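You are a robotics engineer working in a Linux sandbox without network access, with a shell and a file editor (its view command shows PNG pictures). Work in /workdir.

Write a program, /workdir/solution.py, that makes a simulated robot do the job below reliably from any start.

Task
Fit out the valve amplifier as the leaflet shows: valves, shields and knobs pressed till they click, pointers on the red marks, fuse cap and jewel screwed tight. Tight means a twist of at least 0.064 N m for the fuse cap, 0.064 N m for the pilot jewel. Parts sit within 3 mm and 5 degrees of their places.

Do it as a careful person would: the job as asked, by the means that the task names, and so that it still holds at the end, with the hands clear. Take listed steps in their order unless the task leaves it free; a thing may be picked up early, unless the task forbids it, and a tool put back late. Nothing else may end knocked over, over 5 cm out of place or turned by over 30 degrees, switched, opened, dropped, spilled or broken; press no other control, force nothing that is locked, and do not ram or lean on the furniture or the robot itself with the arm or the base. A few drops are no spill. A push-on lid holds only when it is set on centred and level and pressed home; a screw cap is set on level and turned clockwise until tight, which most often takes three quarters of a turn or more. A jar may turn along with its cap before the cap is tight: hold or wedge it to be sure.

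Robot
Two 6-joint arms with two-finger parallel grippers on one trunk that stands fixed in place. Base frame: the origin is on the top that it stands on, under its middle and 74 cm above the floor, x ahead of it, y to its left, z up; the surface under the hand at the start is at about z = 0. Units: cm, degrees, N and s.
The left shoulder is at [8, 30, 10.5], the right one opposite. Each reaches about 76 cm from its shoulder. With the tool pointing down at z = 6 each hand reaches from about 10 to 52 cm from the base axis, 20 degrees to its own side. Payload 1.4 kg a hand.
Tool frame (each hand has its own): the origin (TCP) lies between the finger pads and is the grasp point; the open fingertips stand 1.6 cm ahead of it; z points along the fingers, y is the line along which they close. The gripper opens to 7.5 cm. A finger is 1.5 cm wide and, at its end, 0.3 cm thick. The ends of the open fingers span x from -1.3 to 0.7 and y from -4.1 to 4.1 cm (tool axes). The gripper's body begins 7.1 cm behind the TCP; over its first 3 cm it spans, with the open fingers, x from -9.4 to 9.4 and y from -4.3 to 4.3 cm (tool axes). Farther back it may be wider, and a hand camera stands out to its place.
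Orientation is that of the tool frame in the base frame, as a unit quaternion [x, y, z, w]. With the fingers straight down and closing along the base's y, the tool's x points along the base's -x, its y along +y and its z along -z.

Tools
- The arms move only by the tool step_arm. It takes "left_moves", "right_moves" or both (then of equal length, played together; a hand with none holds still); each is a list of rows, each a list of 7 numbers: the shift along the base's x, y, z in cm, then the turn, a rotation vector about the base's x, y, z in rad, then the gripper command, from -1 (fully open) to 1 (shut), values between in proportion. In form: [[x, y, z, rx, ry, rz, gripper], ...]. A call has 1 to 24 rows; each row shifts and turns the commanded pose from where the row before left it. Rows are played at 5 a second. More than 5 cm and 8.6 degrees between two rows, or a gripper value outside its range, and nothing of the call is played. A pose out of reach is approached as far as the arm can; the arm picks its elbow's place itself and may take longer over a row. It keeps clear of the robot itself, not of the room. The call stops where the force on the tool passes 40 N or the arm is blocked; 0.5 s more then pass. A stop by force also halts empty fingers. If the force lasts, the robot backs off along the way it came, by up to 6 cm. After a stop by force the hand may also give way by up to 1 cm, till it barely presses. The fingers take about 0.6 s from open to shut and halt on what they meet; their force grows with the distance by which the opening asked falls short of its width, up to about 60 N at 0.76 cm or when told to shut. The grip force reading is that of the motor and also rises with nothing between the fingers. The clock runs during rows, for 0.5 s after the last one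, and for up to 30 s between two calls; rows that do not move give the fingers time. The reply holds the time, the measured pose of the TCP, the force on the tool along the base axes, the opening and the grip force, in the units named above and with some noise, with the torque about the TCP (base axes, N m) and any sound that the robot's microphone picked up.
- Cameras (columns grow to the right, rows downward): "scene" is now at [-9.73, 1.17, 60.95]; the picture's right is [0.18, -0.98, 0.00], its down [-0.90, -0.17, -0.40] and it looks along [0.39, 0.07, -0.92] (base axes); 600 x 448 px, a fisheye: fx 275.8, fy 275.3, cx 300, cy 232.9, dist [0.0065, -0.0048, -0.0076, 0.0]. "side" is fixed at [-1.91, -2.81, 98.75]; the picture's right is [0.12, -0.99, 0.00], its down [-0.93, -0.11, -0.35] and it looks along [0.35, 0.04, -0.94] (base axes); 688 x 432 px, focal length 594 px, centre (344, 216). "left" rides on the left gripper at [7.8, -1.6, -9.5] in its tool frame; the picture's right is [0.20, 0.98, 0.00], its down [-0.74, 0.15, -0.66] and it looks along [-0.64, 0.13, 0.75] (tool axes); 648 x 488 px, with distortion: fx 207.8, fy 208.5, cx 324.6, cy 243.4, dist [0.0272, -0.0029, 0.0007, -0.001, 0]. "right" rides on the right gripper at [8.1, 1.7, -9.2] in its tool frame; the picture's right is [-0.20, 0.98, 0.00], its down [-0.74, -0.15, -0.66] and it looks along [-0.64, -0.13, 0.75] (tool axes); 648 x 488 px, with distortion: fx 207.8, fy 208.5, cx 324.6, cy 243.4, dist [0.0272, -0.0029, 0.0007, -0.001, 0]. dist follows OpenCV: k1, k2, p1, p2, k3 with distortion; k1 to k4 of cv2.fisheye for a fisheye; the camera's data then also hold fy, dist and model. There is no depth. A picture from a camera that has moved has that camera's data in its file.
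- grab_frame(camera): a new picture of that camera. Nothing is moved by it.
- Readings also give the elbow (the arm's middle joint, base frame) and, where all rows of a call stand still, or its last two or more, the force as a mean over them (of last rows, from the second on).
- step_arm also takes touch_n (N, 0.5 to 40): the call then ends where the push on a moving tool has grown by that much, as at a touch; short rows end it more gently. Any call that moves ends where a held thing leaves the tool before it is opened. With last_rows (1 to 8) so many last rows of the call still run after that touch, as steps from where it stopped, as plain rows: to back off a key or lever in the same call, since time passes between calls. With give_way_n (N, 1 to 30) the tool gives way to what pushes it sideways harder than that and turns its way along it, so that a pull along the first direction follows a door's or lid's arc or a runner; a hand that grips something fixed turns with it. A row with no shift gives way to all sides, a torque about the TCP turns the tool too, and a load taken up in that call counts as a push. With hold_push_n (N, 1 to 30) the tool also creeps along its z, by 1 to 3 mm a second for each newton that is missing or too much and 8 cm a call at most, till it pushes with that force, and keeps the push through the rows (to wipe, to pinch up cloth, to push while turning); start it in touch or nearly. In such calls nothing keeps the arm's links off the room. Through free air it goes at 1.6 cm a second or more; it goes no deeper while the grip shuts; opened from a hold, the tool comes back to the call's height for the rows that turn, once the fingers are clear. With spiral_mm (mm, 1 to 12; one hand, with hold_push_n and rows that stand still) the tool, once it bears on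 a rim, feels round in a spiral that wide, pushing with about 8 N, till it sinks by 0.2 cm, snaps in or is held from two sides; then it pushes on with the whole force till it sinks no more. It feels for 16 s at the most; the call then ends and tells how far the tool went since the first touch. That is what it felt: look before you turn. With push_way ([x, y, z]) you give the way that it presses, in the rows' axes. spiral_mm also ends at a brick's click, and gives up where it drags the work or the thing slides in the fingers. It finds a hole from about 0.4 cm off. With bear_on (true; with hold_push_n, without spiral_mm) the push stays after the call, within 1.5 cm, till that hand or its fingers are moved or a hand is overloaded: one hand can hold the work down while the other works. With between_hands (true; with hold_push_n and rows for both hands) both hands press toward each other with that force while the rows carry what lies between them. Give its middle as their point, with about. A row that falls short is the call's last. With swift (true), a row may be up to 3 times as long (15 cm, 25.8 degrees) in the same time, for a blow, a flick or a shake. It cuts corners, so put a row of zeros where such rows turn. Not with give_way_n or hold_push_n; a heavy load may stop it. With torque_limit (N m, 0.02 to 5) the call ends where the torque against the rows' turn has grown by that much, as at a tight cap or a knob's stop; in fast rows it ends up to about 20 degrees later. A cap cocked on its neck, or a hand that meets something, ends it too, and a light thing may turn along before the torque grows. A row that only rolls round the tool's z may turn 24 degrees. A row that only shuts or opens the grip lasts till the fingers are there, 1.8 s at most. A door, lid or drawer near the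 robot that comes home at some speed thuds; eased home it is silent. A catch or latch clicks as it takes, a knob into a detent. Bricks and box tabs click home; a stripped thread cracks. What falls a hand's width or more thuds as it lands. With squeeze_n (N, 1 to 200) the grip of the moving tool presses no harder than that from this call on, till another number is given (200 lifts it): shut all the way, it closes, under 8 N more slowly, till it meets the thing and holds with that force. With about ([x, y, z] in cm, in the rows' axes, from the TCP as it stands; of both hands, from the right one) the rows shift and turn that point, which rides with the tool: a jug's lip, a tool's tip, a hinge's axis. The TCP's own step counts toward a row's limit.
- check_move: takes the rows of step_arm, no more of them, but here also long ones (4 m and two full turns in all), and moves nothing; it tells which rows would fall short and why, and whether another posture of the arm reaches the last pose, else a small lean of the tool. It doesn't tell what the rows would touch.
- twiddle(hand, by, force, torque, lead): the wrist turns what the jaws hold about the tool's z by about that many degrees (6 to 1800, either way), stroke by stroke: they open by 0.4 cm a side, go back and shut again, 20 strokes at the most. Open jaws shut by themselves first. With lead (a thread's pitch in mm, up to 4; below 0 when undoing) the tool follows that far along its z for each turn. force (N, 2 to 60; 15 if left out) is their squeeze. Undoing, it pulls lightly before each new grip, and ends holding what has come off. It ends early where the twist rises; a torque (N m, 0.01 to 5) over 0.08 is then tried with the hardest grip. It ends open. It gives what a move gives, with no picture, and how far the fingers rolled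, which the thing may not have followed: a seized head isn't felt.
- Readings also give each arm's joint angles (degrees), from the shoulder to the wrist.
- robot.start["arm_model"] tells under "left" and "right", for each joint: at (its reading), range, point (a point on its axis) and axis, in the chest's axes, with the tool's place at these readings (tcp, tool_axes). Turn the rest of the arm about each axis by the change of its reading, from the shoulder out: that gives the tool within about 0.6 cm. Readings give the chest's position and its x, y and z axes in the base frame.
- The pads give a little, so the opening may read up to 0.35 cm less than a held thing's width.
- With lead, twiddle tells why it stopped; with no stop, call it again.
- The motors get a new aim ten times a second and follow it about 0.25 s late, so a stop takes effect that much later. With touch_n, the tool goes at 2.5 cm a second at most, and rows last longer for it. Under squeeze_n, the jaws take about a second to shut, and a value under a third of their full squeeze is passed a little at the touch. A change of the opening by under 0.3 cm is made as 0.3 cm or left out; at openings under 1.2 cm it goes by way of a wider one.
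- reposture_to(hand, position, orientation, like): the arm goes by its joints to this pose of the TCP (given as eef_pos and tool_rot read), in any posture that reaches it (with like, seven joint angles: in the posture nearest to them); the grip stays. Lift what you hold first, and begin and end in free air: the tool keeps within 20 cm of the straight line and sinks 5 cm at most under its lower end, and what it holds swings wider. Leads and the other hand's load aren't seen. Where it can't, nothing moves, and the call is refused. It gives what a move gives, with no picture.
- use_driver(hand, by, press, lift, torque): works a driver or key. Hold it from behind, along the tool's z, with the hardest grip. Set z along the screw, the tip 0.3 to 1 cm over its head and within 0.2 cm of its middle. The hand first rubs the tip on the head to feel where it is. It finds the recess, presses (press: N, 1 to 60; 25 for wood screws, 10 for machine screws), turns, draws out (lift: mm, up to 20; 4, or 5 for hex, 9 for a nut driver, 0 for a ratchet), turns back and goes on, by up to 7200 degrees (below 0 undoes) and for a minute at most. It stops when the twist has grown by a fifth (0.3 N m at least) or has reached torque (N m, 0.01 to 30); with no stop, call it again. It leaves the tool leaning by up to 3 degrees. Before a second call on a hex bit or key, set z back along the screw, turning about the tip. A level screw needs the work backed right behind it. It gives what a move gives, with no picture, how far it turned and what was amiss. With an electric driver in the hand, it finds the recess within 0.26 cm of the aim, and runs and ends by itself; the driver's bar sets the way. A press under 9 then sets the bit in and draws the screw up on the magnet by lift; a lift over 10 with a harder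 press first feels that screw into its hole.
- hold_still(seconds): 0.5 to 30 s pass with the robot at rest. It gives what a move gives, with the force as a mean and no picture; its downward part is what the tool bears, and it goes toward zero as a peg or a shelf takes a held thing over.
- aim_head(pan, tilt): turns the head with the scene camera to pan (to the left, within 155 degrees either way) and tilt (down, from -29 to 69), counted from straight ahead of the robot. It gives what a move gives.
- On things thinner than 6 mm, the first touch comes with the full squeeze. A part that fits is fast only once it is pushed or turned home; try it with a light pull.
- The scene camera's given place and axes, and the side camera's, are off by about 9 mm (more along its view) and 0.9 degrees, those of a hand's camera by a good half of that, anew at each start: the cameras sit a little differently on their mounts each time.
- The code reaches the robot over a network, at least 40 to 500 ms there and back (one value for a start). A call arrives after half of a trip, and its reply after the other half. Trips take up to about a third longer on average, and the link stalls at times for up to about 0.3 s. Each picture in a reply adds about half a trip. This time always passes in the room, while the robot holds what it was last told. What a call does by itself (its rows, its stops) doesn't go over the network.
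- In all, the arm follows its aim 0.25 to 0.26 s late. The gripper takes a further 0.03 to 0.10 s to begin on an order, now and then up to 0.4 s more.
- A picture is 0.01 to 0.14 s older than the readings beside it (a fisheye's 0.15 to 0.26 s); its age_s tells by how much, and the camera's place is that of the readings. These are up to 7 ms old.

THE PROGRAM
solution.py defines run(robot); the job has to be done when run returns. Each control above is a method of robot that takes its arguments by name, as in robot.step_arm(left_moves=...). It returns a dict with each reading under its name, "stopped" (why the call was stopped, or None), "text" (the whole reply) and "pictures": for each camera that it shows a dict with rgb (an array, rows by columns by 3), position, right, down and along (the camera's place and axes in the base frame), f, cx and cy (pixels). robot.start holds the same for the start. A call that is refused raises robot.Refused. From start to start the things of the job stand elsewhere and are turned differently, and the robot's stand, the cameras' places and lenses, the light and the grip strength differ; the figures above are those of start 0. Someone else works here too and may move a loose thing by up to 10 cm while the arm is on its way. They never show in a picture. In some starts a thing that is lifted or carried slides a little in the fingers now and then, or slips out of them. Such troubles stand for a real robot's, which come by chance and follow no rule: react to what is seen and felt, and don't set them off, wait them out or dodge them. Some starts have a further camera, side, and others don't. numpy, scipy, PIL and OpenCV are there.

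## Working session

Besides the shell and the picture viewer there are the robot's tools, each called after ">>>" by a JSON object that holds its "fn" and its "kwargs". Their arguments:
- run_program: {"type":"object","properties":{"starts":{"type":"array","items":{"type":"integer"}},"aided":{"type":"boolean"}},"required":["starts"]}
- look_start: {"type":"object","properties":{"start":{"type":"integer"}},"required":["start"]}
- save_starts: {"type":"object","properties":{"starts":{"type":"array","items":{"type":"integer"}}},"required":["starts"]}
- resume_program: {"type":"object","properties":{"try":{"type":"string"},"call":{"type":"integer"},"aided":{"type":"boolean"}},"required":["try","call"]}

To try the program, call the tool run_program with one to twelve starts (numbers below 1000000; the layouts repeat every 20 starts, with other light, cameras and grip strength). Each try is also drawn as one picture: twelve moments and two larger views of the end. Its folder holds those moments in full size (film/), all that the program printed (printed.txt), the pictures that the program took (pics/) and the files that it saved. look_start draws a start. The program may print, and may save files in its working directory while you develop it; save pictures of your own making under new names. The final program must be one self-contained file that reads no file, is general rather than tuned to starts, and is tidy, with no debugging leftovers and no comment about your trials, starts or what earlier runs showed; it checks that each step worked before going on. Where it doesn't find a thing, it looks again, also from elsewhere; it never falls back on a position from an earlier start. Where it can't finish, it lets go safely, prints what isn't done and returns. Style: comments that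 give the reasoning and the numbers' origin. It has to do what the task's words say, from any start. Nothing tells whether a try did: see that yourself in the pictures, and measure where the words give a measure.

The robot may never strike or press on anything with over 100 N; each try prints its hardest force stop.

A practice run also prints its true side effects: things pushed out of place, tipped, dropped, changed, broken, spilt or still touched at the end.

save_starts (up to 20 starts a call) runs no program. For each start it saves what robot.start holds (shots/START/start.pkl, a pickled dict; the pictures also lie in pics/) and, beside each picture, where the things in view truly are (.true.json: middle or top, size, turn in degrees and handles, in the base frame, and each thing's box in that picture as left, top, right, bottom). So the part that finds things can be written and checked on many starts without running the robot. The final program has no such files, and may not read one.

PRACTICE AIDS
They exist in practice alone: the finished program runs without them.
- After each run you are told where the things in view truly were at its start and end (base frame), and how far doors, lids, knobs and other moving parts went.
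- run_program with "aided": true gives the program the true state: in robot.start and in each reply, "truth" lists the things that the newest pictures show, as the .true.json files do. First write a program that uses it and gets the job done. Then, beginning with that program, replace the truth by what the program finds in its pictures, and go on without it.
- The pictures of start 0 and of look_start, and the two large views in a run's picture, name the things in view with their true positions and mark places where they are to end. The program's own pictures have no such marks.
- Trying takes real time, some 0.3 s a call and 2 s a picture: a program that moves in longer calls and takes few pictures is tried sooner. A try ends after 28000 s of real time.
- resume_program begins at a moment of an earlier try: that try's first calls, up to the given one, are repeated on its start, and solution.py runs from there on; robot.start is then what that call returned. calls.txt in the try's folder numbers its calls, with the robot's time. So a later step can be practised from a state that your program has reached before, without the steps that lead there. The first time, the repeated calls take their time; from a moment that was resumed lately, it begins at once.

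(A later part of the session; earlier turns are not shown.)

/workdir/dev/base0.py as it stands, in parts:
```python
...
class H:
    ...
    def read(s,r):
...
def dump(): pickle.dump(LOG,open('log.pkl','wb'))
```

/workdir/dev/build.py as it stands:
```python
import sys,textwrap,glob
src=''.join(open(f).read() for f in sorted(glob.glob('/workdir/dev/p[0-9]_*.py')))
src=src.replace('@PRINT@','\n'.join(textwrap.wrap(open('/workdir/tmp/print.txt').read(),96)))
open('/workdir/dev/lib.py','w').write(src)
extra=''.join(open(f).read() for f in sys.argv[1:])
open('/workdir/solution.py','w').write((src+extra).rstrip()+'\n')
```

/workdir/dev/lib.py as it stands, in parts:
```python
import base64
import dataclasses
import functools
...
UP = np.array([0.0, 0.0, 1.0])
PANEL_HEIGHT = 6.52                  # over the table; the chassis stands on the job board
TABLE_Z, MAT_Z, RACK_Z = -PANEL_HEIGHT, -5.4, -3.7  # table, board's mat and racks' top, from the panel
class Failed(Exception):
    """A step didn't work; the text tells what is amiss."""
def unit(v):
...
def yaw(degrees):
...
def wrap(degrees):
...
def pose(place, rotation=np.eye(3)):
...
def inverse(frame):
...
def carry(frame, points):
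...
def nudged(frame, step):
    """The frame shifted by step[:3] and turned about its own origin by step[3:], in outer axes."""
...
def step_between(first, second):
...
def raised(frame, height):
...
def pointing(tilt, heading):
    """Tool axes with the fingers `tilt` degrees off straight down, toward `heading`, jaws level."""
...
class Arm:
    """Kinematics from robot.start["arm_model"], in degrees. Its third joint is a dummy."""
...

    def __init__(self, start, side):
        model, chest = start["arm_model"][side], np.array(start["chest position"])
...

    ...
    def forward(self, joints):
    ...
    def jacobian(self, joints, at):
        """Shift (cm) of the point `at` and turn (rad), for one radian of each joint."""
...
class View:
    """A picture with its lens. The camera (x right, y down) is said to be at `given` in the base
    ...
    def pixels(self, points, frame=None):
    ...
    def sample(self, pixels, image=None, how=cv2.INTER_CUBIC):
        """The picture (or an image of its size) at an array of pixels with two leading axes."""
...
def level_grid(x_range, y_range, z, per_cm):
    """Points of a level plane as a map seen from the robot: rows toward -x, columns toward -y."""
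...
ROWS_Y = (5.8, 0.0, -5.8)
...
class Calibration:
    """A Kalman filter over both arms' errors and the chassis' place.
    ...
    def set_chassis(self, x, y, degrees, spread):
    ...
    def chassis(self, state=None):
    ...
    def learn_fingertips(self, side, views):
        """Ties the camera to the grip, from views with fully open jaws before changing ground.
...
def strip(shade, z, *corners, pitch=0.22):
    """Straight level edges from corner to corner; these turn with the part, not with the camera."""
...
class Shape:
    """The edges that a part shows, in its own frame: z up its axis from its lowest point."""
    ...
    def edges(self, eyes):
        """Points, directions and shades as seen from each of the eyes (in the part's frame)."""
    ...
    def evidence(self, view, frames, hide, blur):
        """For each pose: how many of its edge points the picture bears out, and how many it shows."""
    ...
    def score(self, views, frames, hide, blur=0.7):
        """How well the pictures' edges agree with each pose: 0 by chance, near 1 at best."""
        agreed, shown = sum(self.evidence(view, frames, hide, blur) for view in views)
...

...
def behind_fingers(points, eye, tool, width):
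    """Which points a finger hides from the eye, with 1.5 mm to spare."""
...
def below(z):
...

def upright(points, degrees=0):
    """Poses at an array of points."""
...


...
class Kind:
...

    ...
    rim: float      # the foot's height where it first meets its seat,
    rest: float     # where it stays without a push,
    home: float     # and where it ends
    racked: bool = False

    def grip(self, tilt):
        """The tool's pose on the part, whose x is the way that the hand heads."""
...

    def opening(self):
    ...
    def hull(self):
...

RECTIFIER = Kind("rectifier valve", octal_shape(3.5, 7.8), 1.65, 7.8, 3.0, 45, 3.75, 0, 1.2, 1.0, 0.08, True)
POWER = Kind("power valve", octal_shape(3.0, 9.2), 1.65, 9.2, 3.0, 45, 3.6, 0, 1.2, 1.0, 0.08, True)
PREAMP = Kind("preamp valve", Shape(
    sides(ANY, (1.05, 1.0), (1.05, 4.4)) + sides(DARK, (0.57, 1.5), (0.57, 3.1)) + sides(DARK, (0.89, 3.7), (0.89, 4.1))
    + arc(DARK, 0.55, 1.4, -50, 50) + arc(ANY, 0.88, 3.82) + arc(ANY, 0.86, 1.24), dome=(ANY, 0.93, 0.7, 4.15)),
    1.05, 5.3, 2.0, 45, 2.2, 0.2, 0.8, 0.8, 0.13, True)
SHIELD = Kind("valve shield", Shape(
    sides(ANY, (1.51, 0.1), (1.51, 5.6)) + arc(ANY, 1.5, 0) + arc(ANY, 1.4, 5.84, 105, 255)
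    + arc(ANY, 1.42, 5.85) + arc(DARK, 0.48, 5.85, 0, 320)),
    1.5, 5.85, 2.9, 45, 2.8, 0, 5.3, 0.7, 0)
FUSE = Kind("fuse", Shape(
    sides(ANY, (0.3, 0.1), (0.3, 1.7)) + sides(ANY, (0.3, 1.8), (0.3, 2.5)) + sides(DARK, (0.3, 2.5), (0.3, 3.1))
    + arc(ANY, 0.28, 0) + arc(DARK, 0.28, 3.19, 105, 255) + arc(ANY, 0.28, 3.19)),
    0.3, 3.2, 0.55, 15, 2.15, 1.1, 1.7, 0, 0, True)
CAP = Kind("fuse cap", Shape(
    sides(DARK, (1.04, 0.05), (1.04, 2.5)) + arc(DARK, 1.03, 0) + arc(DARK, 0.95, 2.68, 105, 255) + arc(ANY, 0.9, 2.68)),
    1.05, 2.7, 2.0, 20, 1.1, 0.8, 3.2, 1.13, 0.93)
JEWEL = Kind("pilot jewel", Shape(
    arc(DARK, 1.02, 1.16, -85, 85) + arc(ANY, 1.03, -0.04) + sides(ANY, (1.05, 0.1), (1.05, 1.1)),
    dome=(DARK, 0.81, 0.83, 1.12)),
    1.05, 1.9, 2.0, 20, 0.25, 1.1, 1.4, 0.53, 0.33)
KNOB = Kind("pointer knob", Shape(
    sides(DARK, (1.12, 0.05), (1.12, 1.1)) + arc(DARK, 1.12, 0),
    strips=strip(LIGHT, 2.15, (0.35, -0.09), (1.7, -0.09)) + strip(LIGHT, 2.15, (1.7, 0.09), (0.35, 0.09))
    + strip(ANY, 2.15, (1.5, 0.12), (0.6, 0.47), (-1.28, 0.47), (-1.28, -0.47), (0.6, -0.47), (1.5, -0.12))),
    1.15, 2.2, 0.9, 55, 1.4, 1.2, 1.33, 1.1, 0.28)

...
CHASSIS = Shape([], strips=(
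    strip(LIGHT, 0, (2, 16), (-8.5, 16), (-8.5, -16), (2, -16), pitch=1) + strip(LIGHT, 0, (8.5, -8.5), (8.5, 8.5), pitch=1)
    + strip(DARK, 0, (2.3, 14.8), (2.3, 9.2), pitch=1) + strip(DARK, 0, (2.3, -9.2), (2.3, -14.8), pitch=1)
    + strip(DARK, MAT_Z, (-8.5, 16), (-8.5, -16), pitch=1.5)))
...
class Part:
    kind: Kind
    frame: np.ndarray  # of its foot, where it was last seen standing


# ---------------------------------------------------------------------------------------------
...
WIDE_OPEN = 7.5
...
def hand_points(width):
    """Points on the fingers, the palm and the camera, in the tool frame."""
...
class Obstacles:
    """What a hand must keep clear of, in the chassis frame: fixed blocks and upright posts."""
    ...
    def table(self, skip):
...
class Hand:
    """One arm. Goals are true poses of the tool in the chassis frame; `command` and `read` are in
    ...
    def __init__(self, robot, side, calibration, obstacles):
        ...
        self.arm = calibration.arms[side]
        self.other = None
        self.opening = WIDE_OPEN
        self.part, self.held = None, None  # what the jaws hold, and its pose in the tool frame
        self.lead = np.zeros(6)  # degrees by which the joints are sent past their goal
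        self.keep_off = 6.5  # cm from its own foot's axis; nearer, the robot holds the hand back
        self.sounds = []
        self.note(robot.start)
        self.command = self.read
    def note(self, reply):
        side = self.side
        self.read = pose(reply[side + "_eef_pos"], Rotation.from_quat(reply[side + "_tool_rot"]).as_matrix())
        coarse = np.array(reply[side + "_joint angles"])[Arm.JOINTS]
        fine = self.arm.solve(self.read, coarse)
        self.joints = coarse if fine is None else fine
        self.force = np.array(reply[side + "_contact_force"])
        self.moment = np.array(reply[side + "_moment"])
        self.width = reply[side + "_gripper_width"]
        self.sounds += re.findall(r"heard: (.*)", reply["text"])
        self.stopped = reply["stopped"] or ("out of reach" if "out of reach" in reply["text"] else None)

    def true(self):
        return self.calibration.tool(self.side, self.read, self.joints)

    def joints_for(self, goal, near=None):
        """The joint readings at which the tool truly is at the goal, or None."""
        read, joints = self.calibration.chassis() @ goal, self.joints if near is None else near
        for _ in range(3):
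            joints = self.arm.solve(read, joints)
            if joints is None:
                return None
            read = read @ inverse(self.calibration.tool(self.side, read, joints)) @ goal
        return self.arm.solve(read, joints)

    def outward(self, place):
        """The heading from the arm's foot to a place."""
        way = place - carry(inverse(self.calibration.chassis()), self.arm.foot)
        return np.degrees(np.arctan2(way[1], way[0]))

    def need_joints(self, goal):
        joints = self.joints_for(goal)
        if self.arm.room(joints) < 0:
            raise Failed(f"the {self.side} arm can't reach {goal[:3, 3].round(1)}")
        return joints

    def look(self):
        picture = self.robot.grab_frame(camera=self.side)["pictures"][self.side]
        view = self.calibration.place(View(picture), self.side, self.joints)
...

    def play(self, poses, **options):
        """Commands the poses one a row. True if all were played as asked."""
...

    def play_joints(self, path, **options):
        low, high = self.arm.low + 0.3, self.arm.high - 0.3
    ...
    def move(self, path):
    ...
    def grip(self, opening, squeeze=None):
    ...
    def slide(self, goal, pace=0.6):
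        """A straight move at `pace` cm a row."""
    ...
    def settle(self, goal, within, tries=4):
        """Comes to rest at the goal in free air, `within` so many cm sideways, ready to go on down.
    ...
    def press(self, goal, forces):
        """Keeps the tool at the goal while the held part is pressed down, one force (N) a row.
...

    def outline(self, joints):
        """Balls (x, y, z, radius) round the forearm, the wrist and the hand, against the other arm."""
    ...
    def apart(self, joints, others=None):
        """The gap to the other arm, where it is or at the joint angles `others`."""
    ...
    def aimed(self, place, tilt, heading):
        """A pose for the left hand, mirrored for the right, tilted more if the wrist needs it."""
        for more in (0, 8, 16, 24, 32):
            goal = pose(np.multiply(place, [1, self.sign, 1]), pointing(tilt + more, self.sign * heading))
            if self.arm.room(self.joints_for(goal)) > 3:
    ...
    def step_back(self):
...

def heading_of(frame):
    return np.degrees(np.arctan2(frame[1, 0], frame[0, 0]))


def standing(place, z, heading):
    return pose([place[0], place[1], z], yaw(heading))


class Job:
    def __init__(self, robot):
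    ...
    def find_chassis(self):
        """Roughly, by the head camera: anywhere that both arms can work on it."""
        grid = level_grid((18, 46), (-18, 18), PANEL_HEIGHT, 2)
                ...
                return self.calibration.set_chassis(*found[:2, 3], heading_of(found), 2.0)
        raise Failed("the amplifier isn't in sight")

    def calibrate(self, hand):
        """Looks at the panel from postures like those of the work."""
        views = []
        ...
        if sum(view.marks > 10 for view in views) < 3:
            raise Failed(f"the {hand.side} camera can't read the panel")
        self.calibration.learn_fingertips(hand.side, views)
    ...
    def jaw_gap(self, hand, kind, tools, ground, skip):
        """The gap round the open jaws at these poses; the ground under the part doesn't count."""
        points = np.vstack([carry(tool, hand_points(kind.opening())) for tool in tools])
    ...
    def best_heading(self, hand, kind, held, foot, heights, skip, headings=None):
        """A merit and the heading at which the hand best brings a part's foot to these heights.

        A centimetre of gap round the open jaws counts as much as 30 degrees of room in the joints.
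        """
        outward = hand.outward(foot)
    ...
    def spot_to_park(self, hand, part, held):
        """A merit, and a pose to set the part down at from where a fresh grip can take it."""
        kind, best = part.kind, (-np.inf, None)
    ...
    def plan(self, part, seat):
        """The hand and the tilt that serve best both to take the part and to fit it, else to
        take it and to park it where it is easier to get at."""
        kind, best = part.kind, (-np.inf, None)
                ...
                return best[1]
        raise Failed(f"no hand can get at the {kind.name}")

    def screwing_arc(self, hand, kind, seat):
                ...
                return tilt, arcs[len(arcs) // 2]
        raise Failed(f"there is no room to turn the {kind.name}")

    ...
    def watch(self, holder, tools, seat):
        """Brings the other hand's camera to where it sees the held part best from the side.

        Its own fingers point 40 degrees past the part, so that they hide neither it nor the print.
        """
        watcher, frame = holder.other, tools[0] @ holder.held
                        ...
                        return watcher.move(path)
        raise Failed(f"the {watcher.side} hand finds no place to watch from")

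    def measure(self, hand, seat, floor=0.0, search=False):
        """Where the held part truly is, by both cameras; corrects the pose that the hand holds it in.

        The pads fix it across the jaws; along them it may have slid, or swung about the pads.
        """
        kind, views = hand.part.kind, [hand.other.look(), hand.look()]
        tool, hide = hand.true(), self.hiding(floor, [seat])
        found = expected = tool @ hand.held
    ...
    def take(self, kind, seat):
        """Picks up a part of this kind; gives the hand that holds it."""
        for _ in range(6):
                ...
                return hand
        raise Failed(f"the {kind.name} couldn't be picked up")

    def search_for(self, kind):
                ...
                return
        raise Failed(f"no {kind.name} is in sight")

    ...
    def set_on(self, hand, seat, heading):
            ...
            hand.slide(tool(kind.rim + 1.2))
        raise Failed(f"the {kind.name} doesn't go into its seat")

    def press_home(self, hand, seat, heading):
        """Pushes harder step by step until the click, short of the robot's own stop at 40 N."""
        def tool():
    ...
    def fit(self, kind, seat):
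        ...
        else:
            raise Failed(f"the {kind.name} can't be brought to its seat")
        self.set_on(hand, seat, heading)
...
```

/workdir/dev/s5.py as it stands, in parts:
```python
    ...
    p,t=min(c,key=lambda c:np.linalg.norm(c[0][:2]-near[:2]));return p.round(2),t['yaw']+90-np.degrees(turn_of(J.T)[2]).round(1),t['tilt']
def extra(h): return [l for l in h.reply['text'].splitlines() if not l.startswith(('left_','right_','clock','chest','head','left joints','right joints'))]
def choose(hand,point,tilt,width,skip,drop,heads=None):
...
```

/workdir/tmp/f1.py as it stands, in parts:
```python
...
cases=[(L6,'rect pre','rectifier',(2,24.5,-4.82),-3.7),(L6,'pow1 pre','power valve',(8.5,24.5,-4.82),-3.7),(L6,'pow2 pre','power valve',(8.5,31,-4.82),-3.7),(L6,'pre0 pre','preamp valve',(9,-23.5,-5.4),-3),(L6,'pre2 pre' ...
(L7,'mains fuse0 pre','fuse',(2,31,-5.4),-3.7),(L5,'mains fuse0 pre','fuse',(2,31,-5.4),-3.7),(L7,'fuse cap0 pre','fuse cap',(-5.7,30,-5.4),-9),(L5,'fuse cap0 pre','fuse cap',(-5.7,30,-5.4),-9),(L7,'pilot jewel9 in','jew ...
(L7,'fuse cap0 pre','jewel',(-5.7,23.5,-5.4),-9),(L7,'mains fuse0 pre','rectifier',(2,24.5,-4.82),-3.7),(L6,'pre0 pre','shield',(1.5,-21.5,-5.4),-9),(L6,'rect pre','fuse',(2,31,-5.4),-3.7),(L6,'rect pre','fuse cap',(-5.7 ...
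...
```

```bash
cd /workdir; python3 - <<'E'
s=open('dev/p3_parts.py').read()
s=s.replace('''    rest: float     # where it stays without a push,
    home: float     # and where it ends
    racked: bool = False
''','''    entered: float  # below which it has gone in,
    home: float     # and where it ends
    racked: bool = False
    ground: float = MAT_Z  # its foot's height where it waits
''')
s=s.replace("45, 3.75, 0, 1.2, 1.0, 0.08, True)","45, 3.75, 0, 1.2, 1.18, 0.08, True, -4.82)").replace("45, 3.6, 0, 1.2, 1.0, 0.08, True)","45, 3.6, 0, 1.2, 1.18, 0.08, True, -4.82)")
s=s.replace("2.2, 0.2, 0.8, 0.8, 0.13, True)","2.2, 0.2, 0.8, 0.9, 0.13, True)").replace("2.8, 0, 5.3, 0.7, 0)","2.8, 0, 5.3, 1.0, 0)")
s=s.replace("2.15, 1.1, 1.7, 0, 0, True)","2.15, 1.1, 1.7, 0.5, 0, True)").replace("3.2, 1.13, 0.93)","3.2, 1.4, 0.93)").replace("1.4, 0.53, 0.33)","1.4, 0.72, 0.33)").replace("1.33, 1.1, 0.28)","1.33, 1.15, 0.28)")
s=s.replace('''    frame: np.ndarray  # of its foot, where it was last seen standing
''','''    frame: np.ndarray  # of its foot, where it was last seen standing
    score: float = 1.0  # how surely it was seen
''')
s=s.replace('''def upright(points''','''def heading_of(frame):
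    return np.degrees(np.arctan2(frame[1, 0], frame[0, 0]))


def standing(place, z, heading):
    return pose([place[0], place[1], z], yaw(heading))


def upright(points''')
s=s.rstrip()+'''


def redness(views, point):
    """From 0 on grey to 1 on a deep red, in the view where the point is the reddest."""
    colours = np.array([view.sample(view.pixels(point)[None, None])[0, 0] for view in views])
    return np.clip(3 * (colours[:, 0] - 2 * colours[:, 1]) / (colours[:, 0] + 20), 0, 1).max()


def find_standing(views, kind, grid, hide):
    """The six likeliest parts of a kind on a level grid of 2.5 mm.

    Away from the panel's print each view is a few millimetres off, so each may shift the part.
    """
    shape, frames = Shape(kind.shape.rings, kind.shape.dome), upright(grid)  # the round edges first
    agreed = shown = 0
    for view in views:
        sums = shape.evidence(view, frames, hide, 1.0).reshape(2, *grid.shape[:2])
        agreed, shown = agreed + cv2.dilate(sums[0], np.ones((3, 3))), shown + sums[1]
    scores, parts = agreed / np.maximum(shown, 0.5 * shape.size * len(views)), []
    turns = np.arange(0, 360, 8) if kind is KNOB else [0]
    for _ in range(6):
        x, y, z = peak = grid[np.unravel_index(scores.argmax(), scores.shape)]
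        scores[np.linalg.norm(grid - peak, axis=-1) < 1.5] = -1
        near = level_grid((x - 0.5, x + 0.5), (y - 0.5, y + 0.5), z, 8).reshape(-1, 3)
        frames = np.vstack([upright(near, degrees) for degrees in turns])
        sums = np.array([kind.shape.evidence(view, frames, hide, 0.7) for view in views])
        sums = sums.reshape(len(views), 2, len(turns), len(near))
        best = sums[:, 0].max(-1).sum(0).argmax()
        agreed, shown = sums[:, 0, best], sums[:, 1, best].mean(-1)
        place = np.average(near[agreed.argmax(-1)], 0, np.maximum(agreed.max(-1), 0.01))
        score = agreed.max(-1).sum() / max(shown.sum(), 0.5 * kind.shape.size * len(views))
        if kind is JEWEL:  # its few edges fit many a round thing, but nothing else is so red
            score += 0.4 * redness(views, place + UP * 1.5) - 0.2
        parts.append(Part(kind, standing(place, z, turns[best]), score))
    return parts


'''
open('dev/p3_parts.py','w').write(s)

s=open('dev/p4_motion.py').read()
s=s.replace('''        self.sounds = []
''','''        self.clicks = 0  # how many have been heard in this hand's calls
''')
s=s.replace('''        coarse = np.array(reply[side + "_joint angles"])[Arm.JOINTS]
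''','''        self.angles = [float(angle) for angle in reply[side + "_joint angles"]]
        coarse = np.array(self.angles)[Arm.JOINTS]
''')
a=s.index('        self.force = ');b=s.index('    def true(self)')
s=s[:a]+'''        self.width = reply[side + "_gripper_width"]

    def call(self, control, **arguments):
        try:
            reply = control(**arguments)
        except self.robot.Refused as refusal:
            raise Failed(f"the robot refused a call: {refusal}") from None
        self.clicks += bool(re.search("heard:.*(snap|click)", reply["text"]))
        return reply

    def step(self, rows, **options):
        reply = self.call(self.robot.step_arm, **{self.side + "_moves": rows}, **options)
        self.note(reply)
        self.other.note(reply)
        self.stopped = reply["stopped"] or ("out of reach" if "out of reach" in reply["text"] else None)

    def relax(self):
        """Commands the pose that the tool has: after a stop or a search the robot has changed
        the command by an unknown amount, and only reposture_to takes an absolute one."""
        self.command = self.read
        quaternion = Rotation.from_matrix(self.read[:3, :3]).as_quat()
        self.note(self.call(self.robot.reposture_to, hand=self.side, position=self.read[:3, 3].tolist(),
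                            orientation=quaternion.tolist(), like=self.angles))

    def has_lost_part(self):
        return self.part is not None and self.width < 0.5 * self.part.kind.width

'''+s[b:]
s=s.replace('''        self.other = None
''','''        self.other = self.stopped = None
''')
s=s.replace('''self.robot.grab_frame(camera=self.side)["pictures"]''','''self.call(self.robot.grab_frame, camera=self.side)["pictures"]''')
a=s.index('    def play(self');b=s.index('    def play_joints')
s=s[:a]+'''    def jaws(self):
        return float(np.clip(1 - 2 * self.opening / WIDE_OPEN, -1, 1))

    def play(self, poses, **options):
        """Commands the poses one a row. True if all were played as asked."""
        rows = []
        for before, after in itertools.pairwise([self.command, *poses]):
            step = step_between(before, after)
            count = int(max(np.linalg.norm(step[:3]) / 4.5, np.linalg.norm(step[3:]) / 0.14)) + 1
            rows += [[*map(float, step / count), self.jaws()]] * count
        for first in range(0, len(rows), 24):
            chunk = rows[first:first + 24]
            self.step(chunk, **options)
            for row in chunk:
                self.command = nudged(self.command, np.array(row[:6]))
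            if self.stopped:
                self.relax()
            if self.has_lost_part():
                raise Failed(f"the {self.part.kind.name} slipped out of the fingers")
            if self.stopped:
                return False
        return True

'''+s[b:]
s=s.replace('''    def outline(self, joints):''','''    def feel_in(self):
        """Lets the robot feel round in a spiral of 3 mm, where the held part bears on a rim."""
        self.step([[0.0] * 6 + [self.jaws()]], hold_push_n=4, spiral_mm=3, push_way=[0, 0, -1])
        self.relax()

    def outline(self, joints):''')
s=s.replace('''pointing(tilt + more, self.sign * heading))''','''pointing(tilt + more, self.sign * heading * (1 - more / 40)))''').replace('''        """A pose for the left hand, mirrored for the right, tilted more if the wrist needs it."""''','''        """A pose for the left hand, mirrored for the right; tilted more and turned less as needed."""''')
s=s.replace('''        self.part, self.held = None, None  # what the jaws hold, and its pose in the tool frame
''','''        self.part, self.held = None, None  # what the jaws hold, and its pose in the tool frame
        self.grasped, self.belief = None, None  # that pose at the grasp, and how it may have slipped
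''')
open('dev/p4_motion.py','w').write(s)
E
cat > dev/p5_job.py <<'E'
# ---------------------------------------------------------------------------------------------
# The job
# ---------------------------------------------------------------------------------------------

FUSE_HOLDER, PILOT = (-2.2, 12.2), (-2.2, -12.2)
OCTALS, NOVALS, SHAFTS = ([(x, y) for y in ROWS_Y] for x in (4.8, -0.4, -5.3))
# The leaflet's steps in their order. The red marks lie toward +x from the shafts.
STEPS = ([(RECTIFIER, OCTALS[0])] + [(POWER, seat) for seat in OCTALS[1:]]
         + [(kind, seat) for kind in (PREAMP, SHIELD) for seat in NOVALS]
         + [(FUSE, FUSE_HOLDER), (CAP, FUSE_HOLDER), (JEWEL, PILOT)] + [(KNOB, seat) for seat in SHAFTS])
SCREWED = (CAP, JEWEL)
THREAD = 0.2  # how far these two sink while they are screwed in
# Radius and height of what stands on the bare panel.
FITTINGS = {FUSE_HOLDER: (1.05, 1.7), PILOT: (1.05, 1.4), **dict.fromkeys(OCTALS, (1.8, 1.2)),
            **dict.fromkeys(NOVALS, (1.25, 0.8)), **dict.fromkeys(SHAFTS, (0.5, 1.35))}
# How a part may have moved between the pads: forward, up its axis, and swung about them (rad).
SLIPS = np.array(list(itertools.product(np.arange(-9, 10) / 10, np.arange(-22, 9) / 10,
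                                        np.radians(np.arange(-15, 16, 3)))))


def seat_under(place):
    return next((seat for seat in FITTINGS if np.linalg.norm(place[:2] - seat) < 1), None)


class Job:
    def __init__(self, robot):
        self.robot, start = robot, robot.start
        arms, seats = {}, {}
        for side in ("left", "right"):
            tool = pose(start[side + "_eef_pos"], Rotation.from_quat(start[side + "_tool_rot"]).as_matrix())
            arms[side], seats[side] = Arm(start, side), inverse(tool) @ View(start["pictures"][side]).given
        self.calibration, self.obstacles = Calibration(arms, seats), Obstacles()
        self.obstacles.posts = {seat: (*seat, *size) for seat, size in FITTINGS.items()}
        self.hands = [Hand(robot, side, self.calibration, self.obstacles) for side in arms]
        self.hands[0].other, self.hands[1].other = self.hands[::-1]
        self.steps = list(STEPS)  # those that are left
        self.loose = []  # the parts that have been found and aren't fitted yet
        self.doubted = []  # finds that a close look didn't bear out
        self.spots = []  # where parts stood on the bare mat: known to be level ground

    # ----- getting to know the bench -----

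    def find_chassis(self):
        """Roughly, by the head camera: anywhere that both arms can work on it."""
        grid = level_grid((18, 46), (-18, 18), PANEL_HEIGHT, 2)
        frames = np.vstack([upright(grid, degrees) for degrees in range(-15, 16, 3)])
        for pan, tilt in ((0, 60), (15, 50), (-15, 50)):
            self.robot.aim_head(pan=pan, tilt=tilt)
            view = View(self.robot.grab_frame(camera="scene")["pictures"]["scene"])
            agreed = CHASSIS.evidence(view, frames, below(-np.inf), 1.5)[0]
            if agreed.max() > 0.65 * CHASSIS.size:  # the leaflet and the table's edges reach about 0.55
                found = frames[agreed.argmax()]
                return self.calibration.set_chassis(*found[:2, 3], heading_of(found), 2.0)
        raise Failed("the amplifier isn't in sight")

    def calibrate(self, hand):
        """Looks at the panel from postures like those of the work."""
        views = []
        for place, tilt, heading in (([-2, 9, 9.5], 15, 0), ([-2, 4, 8], 10, -60), ([-2, 4, 8], 10, 35),
                                     ([-5, 2, 7], 28, -25), ([-1, 2, 6], 15, -20)):
            lift = 0 if any(view.marks for view in views) else 9.5 - place[2]
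            with contextlib.suppress(Failed):  # three of the five will do
                hand.travel(hand.aimed(np.add(place, UP * lift), tilt, heading))
                views.append(hand.look())
        if sum(view.marks > 10 for view in views) < 3:
            raise Failed(f"the {hand.side} camera can't read the panel")
        self.calibration.learn_fingertips(hand.side, views)

    def survey(self, hand):
        """Finds the loose parts on this hand's side of the chassis anew."""
        for part in [part for part in self.loose if part.frame[1, 3] * hand.sign > 16]:
            self.forget(part)
        self.obstacles.posts[hand.side] = (0, 30 * hand.sign, 13, 4.6)  # for whatever stands there
        hand.opening, views = WIDE_OPEN, []
        for place, tilt, heading in (([-2, 19, 8], 28, 25), ([-3, 27, 8], 15, 0), ([0, 34, 8], 22, -25)):
            hand.travel(hand.aimed(place, tilt, heading))
            views.append(hand.look())
        del self.obstacles.posts[hand.side]
        finds, sideways = [], sorted([17 * hand.sign, 39 * hand.sign])
        for kind in {kind for kind, _ in self.steps}:
            grid = level_grid((-11, 14), sideways, kind.ground, 4)
            finds += find_standing(views, kind, grid, self.hiding(kind, grid[0, 0], list(self.obstacles.posts)))
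        self.adopt(finds)

    def adopt(self, finds):
        """Keeps the best finds, one for each place and no more of a kind than are still needed.

        Wrong finds score up to about 0.45. The small fuse also fits pieces of the bigger parts,
        so these choose first.
        """
        for find in sorted(finds, key=lambda find: (find.kind is FUSE, -find.score)):
            def near(part, reach):
                return np.linalg.norm(part.frame[:2, 3] - find.frame[:2, 3]) < reach

            if (find.score > 0.42 and not any(part.kind is find.kind and near(part, 1) for part in self.doubted)
                    and not any(near(part, part.kind.radius + find.kind.radius + 0.3) for part in self.loose)):
                self.stand(find, find.frame)
                same = [part for part in self.loose if part.kind is find.kind]
                if len(same) > sum(kind is find.kind for kind, _ in self.steps):
                    self.forget(min(same, key=lambda part: part.score))

    def stand(self, part, frame):
        """Notes that a loose part stands there."""
        part.frame = frame
        if part not in self.loose:
            self.loose.append(part)
        radius = 1.9 if part.kind is KNOB else part.kind.radius  # out to the pointer's tip
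        self.obstacles.posts[part] = (*frame[:2, 3], radius, frame[2, 3] + part.kind.length)

    def forget(self, part):
        self.loose.remove(part)
        return self.obstacles.posts.pop(part)

    def prepare(self):
        for hand in self.hands:  # straight up first: the fingers may begin between the valves
            stations = [hand.lifted(hand.joints, height, 0) for height in (2, 5)]
            hand.move(hand.path_through([hand.joints] + [joints for joints in stations if joints is not None]))
            self.obstacles.posts[hand.side] = (0, 30 * hand.sign, 18, 4.6)  # until the survey
        self.find_chassis()
        for hand in self.hands:
            self.calibrate(hand)
            self.survey(hand)

    # ----- choosing postures -----

    def jaw_gap(self, hand, kind, tools, ground, skip):
        """The gap round the open jaws at these poses; the ground under the part doesn't count."""
        points = np.vstack([carry(tool, hand_points(kind.opening())) for tool in tools])
        points[:, 2] = np.maximum(points[:, 2], ground + 1.2)
        return hand.gap(points, skip)

    def best_heading(self, hand, kind, held, foot, heights, skip, headings=None):
        """A merit and the heading at which the hand best brings a part's foot to these heights.

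        A centimetre of gap round the open jaws counts as much as 30 degrees of room in the joints.
        """
        outward = hand.outward(foot)
        options = []
        for heading in outward + np.arange(-70, 71, 10) if headings is None else headings:
            tools = [standing(foot, z, heading) @ inverse(held) for z in heights]
            gap = self.jaw_gap(hand, kind, tools, min(heights), skip)
            if gap > 0.3:
                options.append((min(gap, 1.2) - abs(wrap(heading - outward)) / 150, heading, tools))
        best = (-np.inf, None)
        for merit, heading, tools in sorted(options, key=lambda option: -option[0]):
            if merit + 0.5 <= best[0]:
                break
            room = min(hand.arm.room(hand.joints_for(tool)) for tool in tools)
            if room > 3 and merit + min(room, 15) / 30 > best[0]:
                best = (merit + min(room, 15) / 30, heading)
        return best

    def heading_to_take(self, hand, part, tilt):
        kind, foot = part.kind, part.frame[:3, 3]
        headings = [heading_of(part.frame)] if kind is KNOB else None  # a knob is taken by its bar
        return self.best_heading(hand, kind, inverse(kind.grip(tilt)), foot, foot[2] + np.array([0, 3]),
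                                 [part, seat_under(foot)], headings)

    def heading_to_set(self, hand, kind, held, seat):
        heights = (kind.home, kind.rim + 2.2)
        return self.best_heading(hand, kind, held, [*seat, 0], heights, [seat], [0] if kind is KNOB else None)

    def spot_to_park(self, hand, part, held):
        """A merit, and a pose to set the part down at from where a fresh grip can take it."""
        kind, best = part.kind, (-np.inf, None)
        for spot in [np.array([-6.5, y, 0]) for y in (-12.5, -9.5, 9.5, 12.5)] + self.spots:
            if not kind.racked and self.obstacles.gap(spot + kind.hull() + UP * 2, [part]) > 1.5:
                heights = spot[2] + np.array([0, 2])
                again, heading = self.best_heading(hand, kind, inverse(kind.grip(25)), spot, heights, [part])
                if again > best[0]:
                    merit = min(again, self.best_heading(hand, kind, held, spot, heights, [part], [heading])[0])
                    best = max(best, (merit, standing(spot, spot[2], heading)), key=lambda option: option[0])
        return best

    def plan(self, part, seat):
        """The hand and the tilt that serve best both to take the part and to fit it, else to
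        take it and to park it where it is easier to get at."""
        kind, best = part.kind, (-np.inf, None)
        hands = [hand for hand in self.hands if part.frame[1, 3] * hand.sign > -16]
        post = self.obstacles.posts.pop(part)
        for parking, tilts in ((False, range(0, 50, 5)), (True, range(-20, 30, 10))):
            for hand, tilt in itertools.product(hands, tilts):
                held, toll = inverse(kind.grip(tilt)), abs(tilt) / 80  # a steep grip is the surer one
                merit = self.heading_to_take(hand, part, tilt)[0]
                if merit - toll > best[0]:
                    onward = (self.spot_to_park(hand, part, held) if parking
                              else self.heading_to_set(hand, kind, held, seat))
                    best = max(best, (min(merit, onward[0]) - toll, (hand, tilt)), key=lambda option: option[0])
            if best[1]:
                break
        self.obstacles.posts[part] = post
        if not best[1]:
            raise Failed(f"no hand can get at the {kind.name}")
        return best[1]

    def screwing_arc(self, hand, kind, seat):
        """The least tilt that leaves the hand a stroke of 60 degrees, and the stroke's headings."""
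        headings = hand.outward([*seat, 0]) + np.arange(75, -76, -7.5)  # clockwise
        for tilt in (10, 15, 20, 25, 30, 35):
            tools = [standing(seat, kind.home, heading) @ kind.grip(tilt) for heading in headings]
            free = [self.jaw_gap(hand, kind, [tool], 0, [seat]) > 0.8 and hand.arm.room(hand.joints_for(tool)) > 4
                    for tool in tools]
            arcs = [headings[first:first + 9] for first in range(len(headings) - 8) if all(free[first:first + 9])]
            if arcs:
                return tilt, arcs[len(arcs) // 2]
        raise Failed(f"there is no room to turn the {kind.name}")

    # ----- seeing a part from close by -----

    def hiding(self, kind, place, skip=()):
        """Tells which points of a part at this place are hidden by its socket or rack, by other
        things or by the fingers."""
        seat, floor = seat_under(place), RACK_Z if kind.racked else -np.inf
        if seat and kind.radius < FITTINGS[seat][0]:
            floor = FITTINGS[seat][1]

        def hide(points, view):
            eye = view.frame[:3, 3]
            hidden = (points[..., 2] < floor) | self.obstacles.hide(points, eye, [seat, *skip])
            for tool, width in view.fingers:
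                hidden |= behind_fingers(points, eye, tool, width)
            return hidden
        return hide

    def sight(self, views, part, reach, depths=(0,)):
        """The pose of a standing part within `reach` cm of where it should be, and its score."""
        kind, (x, y, z) = part.kind, part.frame[:3, 3]
        hide = self.hiding(kind, part.frame[:3, 3], [part])
        grid = np.array([level_grid((x - reach, x + reach), (y - reach, y + reach), z + depth, 10) for depth in depths])
        turns = heading_of(part.frame) + (np.arange(-18, 19, 6) if kind is KNOB else np.zeros(1))
        frames = np.vstack([upright(grid, degrees) for degrees in turns])
        found = frames[kind.shape.score(views, frames, hide, 1.0).argmax()]
        cover = np.diag([0.4, 0.4, 0.15, 0.01, 0.01, 0.1 if kind is KNOB else 0.001]) ** 2
        found = kind.shape.fit(views, found, found, cover, hide)
        return standing(found[:2, 3], found[2, 3], heading_of(found)), kind.shape.score(views, found[None], hide)[0]

    def has_left(self, view, part):
        """Whether a part that the view should show plainly isn't at its place."""
        x, y, z = part.frame[:3, 3]
        frames = upright(level_grid((x - 0.7, x + 0.7), (y - 0.7, y + 0.7), z, 7), heading_of(part.frame))
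        hide = self.hiding(part.kind, part.frame[:3, 3], [part])
        agreed, shown = part.kind.shape.evidence(view, frames, hide, 1.0)
        return shown.min() > 0.6 * part.kind.shape.size and (agreed / shown).max() < 0.27

    def watch(self, holder, tools, seat):
        """Brings the other hand's camera to where it sees the held part best from the side.

        Its own fingers point 40 degrees past the part, so that they hide neither it nor the print.
        """
        watcher, frame = holder.other, tools[0] @ holder.held
        target, shape = frame[:3, 3], holder.part.kind.shape
        own_way = unit((target - (tools[0] @ self.calibration.seat(holder.side))[:3, 3]) * [1, 1, 0])
        options = []
        for bearing, distance, height in itertools.product(range(20, 111, 15), (19, 23, 27), (11, 14, 17)):
            way = yaw(-watcher.sign * bearing)[:, 0]
            eye = target * [1, 1, 0] - way * distance + UP * height
            points = carry(frame, shape.edges(carry(inverse(frame), [eye]))[0][0])
            hidden = self.obstacles.hide(points, eye, [seat]) | behind_fingers(points, eye, tools[0], holder.width)
            merit = 1 - hidden.mean() + 0.5 * abs(np.cross(way, own_way)[2]) - np.hypot(distance, height) / 50
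            axes = pointing(30, -watcher.sign * (bearing - 40))
            options.append((merit, pose(eye - axes @ self.calibration.seat(watcher.side)[:3, 3], axes)))
        watcher.opening = 1.5
        holder_joints = [holder.joints] + [holder.need_joints(tool) for tool in tools]
        for _, goal in sorted(options, key=lambda option: -option[0]):
            if watcher.gap(carry(goal, hand_points(1.5))) > 2:
                joints = watcher.joints_for(goal)
                if watcher.arm.room(joints) > 3 and min(watcher.apart(joints, others) for others in holder_joints) > 3:
                    path = watcher.way_to(joints, ())
                    if path:
                        return watcher.move(path)
        raise Failed(f"the {watcher.side} hand finds no place to watch from")

    def measure(self, hand, seat):
        """Where the held part truly is, by both cameras; corrects the pose that the hand holds it in.

        The pads fix it across the jaws; along them it may have slid or swung. Edges behind it can
        feign that in one pair of pictures, so the scores add up from look to look, and a new slip
        has to beat the old one by 0.12, more for a swing.
        """
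        kind, views = hand.part.kind, [hand.other.look(), hand.look()]
        tool, hide = hand.true(), self.hiding(kind, np.array(seat))
        start, pads, across = tool @ hand.grasped, carry(tool, [0, 0, kind.ahead]), tool[:3, 1]
        slopes = np.array([[*start[:3, 0], 0, 0, 0], [*start[:3, 2], 0, 0, 0],
                           [*np.cross(across, start[:3, 3] - pads), *across]])
        frames = np.array([nudged(start, step) for step in SLIPS @ slopes])
        toll = 0.12 + 0.5 * np.abs(SLIPS[:, 2] - SLIPS[hand.belief.argmax(), 2])
        hand.belief = np.maximum(hand.belief - hand.belief.max(), -toll) + kind.shape.score(views, frames, hide, 0.8)
        found = frames[hand.belief.argmax()]
        cover = slopes.T @ np.diag([0.12, 0.12, 0.025]) ** 2 @ slopes + np.diag([0.12] * 3 + [0.012] * 3) ** 2
        found = kind.shape.fit(views, found, found, cover, hide)
        hand.held = inverse(tool) @ found
        return found[:3, 3]

    # ----- handling -----

    def take(self, kind, seat):
        """Picks up a part of this kind; gives the hand that holds it."""
        for _ in range(5):
            if not any(part.kind is kind for part in self.loose):
                self.search_for(kind)
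            # The inner ones first: they are in the way of the others.
            part = min((part for part in self.loose if part.kind is kind), key=lambda part: abs(part.frame[1, 3]))
            hand, tilt = self.plan(part, seat)
            if self.grasp(hand, part, tilt, self.heading_to_take(hand, part, tilt)[1]):
                return hand
        raise Failed(f"the {kind.name} couldn't be picked up")

    def search_for(self, kind):
        for _ in range(2):
            for hand in self.hands:
                self.survey(hand)
                if any(part.kind is kind for part in self.loose):
                    return
            self.doubted.clear()
        raise Failed(f"no {kind.name} is in sight")

    def grasp(self, hand, part, tilt, heading):
        """Looks at the part from just above it, takes it and lifts it; False if things have moved."""
        kind, over = part.kind, part.kind.length - part.kind.tips

        def foot(rise=0):
            return standing(part.frame[:2, 3], part.frame[2, 3] + rise, heading_of(part.frame) if kind is KNOB else heading)

        hand.opening = kind.opening()
        hand.travel(foot(over + 2.2) @ kind.grip(tilt))
        view = hand.look()
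        found, score = self.sight([view], part, 1.5)
        if score < 0.35:
            self.doubted.append(part)
            self.forget(part)
        moved = [other for other in self.loose if other is not part and other.score < 1
                 and np.linalg.norm(other.frame[:2, 3] - found[:2, 3]) < 14 and self.has_left(view, other)]
        if score < 0.35 or moved:
            self.survey(hand)
            return False
        self.stand(part, found)
        hand.settle(foot(over + 0.6) @ kind.grip(tilt), 0.12, tries=3)
        found, score = self.sight([hand.look()], part, 0.4)
        if score < 0.3:
            hand.slide(foot(over + 2.2) @ kind.grip(tilt))
            return False
        self.stand(part, found)
        hand.slide(foot() @ kind.grip(tilt))
        hand.grip(0, kind.squeeze)
        if abs(hand.width - kind.width) > 0.35:
            hand.grip(kind.opening())
            hand.slide(foot(over + 2.2) @ kind.grip(tilt))
            return False
        hand.part, hand.held = part, inverse(hand.true()) @ foot()
        hand.held[1, 3] = 0  # the jaws have centred it
        hand.grasped = hand.held
        hand.belief = -0.3 * (SLIPS[:, :2] ** 2).sum(1) - 10 * SLIPS[:, 2] ** 2  # good to about 2 mm and 2 degrees
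        self.forget(part)
        if not kind.racked and part.frame[2, 3] < RACK_Z:
            self.spots.append(part.frame[:3, 3])
        hand.slide(foot(kind.rim + 1.5 if seat_under(found[:3, 3]) else 3) @ kind.grip(tilt))
        return True

    def let_go(self, hand, frame):
        """Opens the jaws and lifts them off the part, which then counts as standing at `frame`."""
        part, tool = hand.part, hand.true()
        self.stand(part, frame)
        hand.part = hand.held = None
        hand.grip(part.kind.opening())
        hand.slide(raised(tool, part.kind.length - part.kind.tips + 1.4))

    def set_down(self, hand, spot):
        hand.travel(raised(spot, 3.5) @ inverse(hand.held))
        hand.settle(raised(spot, 2 if hand.part.kind.racked else 0.8) @ inverse(hand.held), 0.15, tries=3)
        hand.slide(raised(spot, -0.5) @ inverse(hand.held), 0.3)  # deep enough for the heights' errors
        self.let_go(hand, spot)

    def set_on(self, hand, seat, heading):
        """Lowers the held part into its seat as far as it goes without a push."""
        kind = hand.part.kind

        def tool(z):
            return standing(seat, z, heading) @ inverse(hand.held)

        def miss():
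            hand.look()
            foot = (hand.true() @ hand.held)[:3, 3]
            return np.linalg.norm(foot[:2] - seat), foot[2] - kind.entered

        hand.travel(tool(kind.rim + 2.2))
        self.watch(hand, [tool(kind.rim + 0.3), tool(kind.entered)], seat)
        self.measure(hand, seat)
        for _ in range(3):
            for _ in range(4):
                hand.settle(tool(kind.rim + 0.25), 0.06, tries=3)
                foot = self.measure(hand, seat)
                if np.linalg.norm(foot[:2] - seat) < 0.1:
                    break
            hand.slide(tool(kind.entered - 0.8), 0.4)
            aside, above = miss()
            if aside < 0.3 and 0 < above < 1.3:  # the threads and the shafts have under a millimetre of play
                hand.feel_in()
                aside, above = miss()
            if aside < 0.25 and above < 0:
                return
            hand.slide(tool(kind.rim + 1.2))
        raise Failed(f"the {kind.name} doesn't go into its seat")

    def press_home(self, hand, seat, heading):
        """Pushes harder step by step until the click, short of the robot's own stop at 40 N."""
        def tool():
            return standing(seat, (hand.true() @ hand.held)[2, 3], heading) @ inverse(hand.held)

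        for newtons in range(8, 39, 3):
            if hand.clicks or not hand.press(tool(), [newtons - 1.5, newtons]):
                break
        if not hand.stopped:
            hand.press(tool(), np.linspace(newtons - 3, 0, 4)[1:])

    def tighten(self, kind, seat):
        """Screws the part in, stroke by stroke, about its own axis.

        Each stroke ends where the torque has grown by 0.1 N m; the pads, which squeeze with 20 N,
        slip at about twice that. The part is tight when two strokes running have ended so.
        """
        hand = self.hands[seat[1] < 0]
        hand.other.step_back()
        tilt, headings = self.screwing_arc(hand, kind, seat)
        over, height = kind.length - kind.tips, kind.home + THREAD

        def tool(heading, rise=0):
            return standing(seat, height + rise, heading) @ kind.grip(tilt)

        hand.opening = kind.opening()
        hand.travel(tool(headings[0], over + 2))
        hand.look()
        hand.settle(tool(headings[0], over + 0.6), 0.1)
        hand.look()
        hand.slide(tool(headings[0]))
        free = stops = 0
        for _ in range(22):
            path = [hand.need_joints(tool(heading)) for heading in headings]
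            hand.grip(0, kind.squeeze)
            gripped = abs(hand.width - kind.width) < 0.35
            stopped = not gripped or not hand.play_joints(path[1:], torque_limit=0.1)
            free, stops = (free, stops + 1) if stopped else (free + 1, 0)
            hand.grip(kind.opening())
            if stops >= 2 and free >= 4 or not gripped or stops > 4:
                break
            if stopped and free < 4:  # too early for a thread's end: the fingertips rub on the base
                height += 0.1
            reached = np.linalg.norm(np.subtract(path, hand.joints), axis=1).argmin()
            hand.move(path[reached::-1][::2] + path[:1])
        hand.slide(raised(hand.true(), over + 1.5))
        if not (gripped and stops >= 2 and free >= 4):
            raise Failed(f"the {kind.name} doesn't screw tight")

    # ----- one step of the leaflet -----

    def fetch(self, kind, seat):
        """The hand that holds a part for this seat, and its heading there."""
        for _ in range(3):
            hand = next((hand for hand in self.hands if hand.part), None) or self.take(kind, seat)
            heading = self.heading_to_set(hand, kind, hand.held, seat)[1]
            if heading is not None:
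                return hand, heading
            spot = self.spot_to_park(hand, hand.part, hand.held)[1]
            self.set_down(hand, hand.part.frame if spot is None else spot)
        raise Failed(f"the {kind.name} can't be brought to its seat")

    def fit(self, kind, seat):
        """One go at a step. A part that isn't right stays a loose one, to be taken off again."""
        hand, heading = self.fetch(kind, seat)
        part, pushed = hand.part, kind not in (FUSE, *SCREWED)
        hand.clicks = 0
        self.set_on(hand, seat, heading)
        if pushed:
            self.press_home(hand, seat, heading)
        self.let_go(hand, standing(seat, kind.home + THREAD * (kind in SCREWED), 0))
        found, score = self.sight([hand.other.look(), hand.look()], part, 0.3, (0, 0.3, 0.6))
        if pushed and not hand.clicks:
            self.stand(part, found)
            raise Failed(f"the {kind.name} doesn't click")
        if kind is KNOB and abs(heading_of(found)) > 3.5:  # 5 degrees, less the cameras' error
            self.stand(part, found)
            raise Failed("the pointer isn't on its red mark")
        if not pushed and score < 0.15:
            self.forget(part)
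            raise Failed(f"the {kind.name} hasn't stayed in its seat")
        self.obstacles.posts[seat] = self.forget(part)

    def recover(self):
        """Brings the hands up into free air after a mishap."""
        for hand in self.hands:
            if hand.has_lost_part():
                hand.part = hand.held = None
                hand.grip(1.5)
            with contextlib.suppress(Failed):
                low = hand.true()[2, 3] < 6
                higher = hand.lifted(hand.joints, 3, 0) if low else None
                if higher is not None:
                    hand.move(hand.path_through([hand.joints, higher]))

    def insist(self, action, *arguments):
        for goes_left in (3, 2, 1, 0):
            try:
                return action(*arguments)
            except Failed as trouble:
                print(f"Setback: {trouble}.")
                if not goes_left:
                    raise
                self.recover()

    def work(self):
        self.insist(self.prepare)
        while self.steps:
            kind, seat = self.steps[0]
            self.insist(self.fit, kind, seat)
            if kind in SCREWED:
                self.insist(self.tighten, kind, seat)
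            del self.steps[0]

    def withdraw(self):
        """Puts back what a hand still holds and takes both hands away from the amplifier."""
        self.recover()
        for hand in sorted(self.hands, key=lambda hand: hand.part is None):
            with contextlib.suppress(Failed):
                if hand.part:
                    self.set_down(hand, hand.part.frame)
                hand.step_back()


def run(robot):
    job = Job(robot)
    try:
        job.work()
    except Failed as trouble:
        print(f"Giving up: {trouble}.")
    job.withdraw()
    print("Not done: " + ", ".join(kind.name for kind, _ in job.steps) if job.steps else "All parts are fitted.")
E
sed -i 's/^import dataclasses/import contextlib\nimport dataclasses/' dev/p1_core.py
cat > dev/dbg.py <<'E'


import pickle, traceback, time
np.set_printoptions(precision=2,suppress=True,linewidth=200)
OUT=open('out.txt','w');LOG=[]
KINDS={'rectifier valve':RECTIFIER,'power valve':POWER,'preamp valve':PREAMP,'valve shield':SHIELD,'mains fuse':FUSE,'fuse cap':CAP,'pilot jewel':JEWEL,'pointer knob':KNOB}
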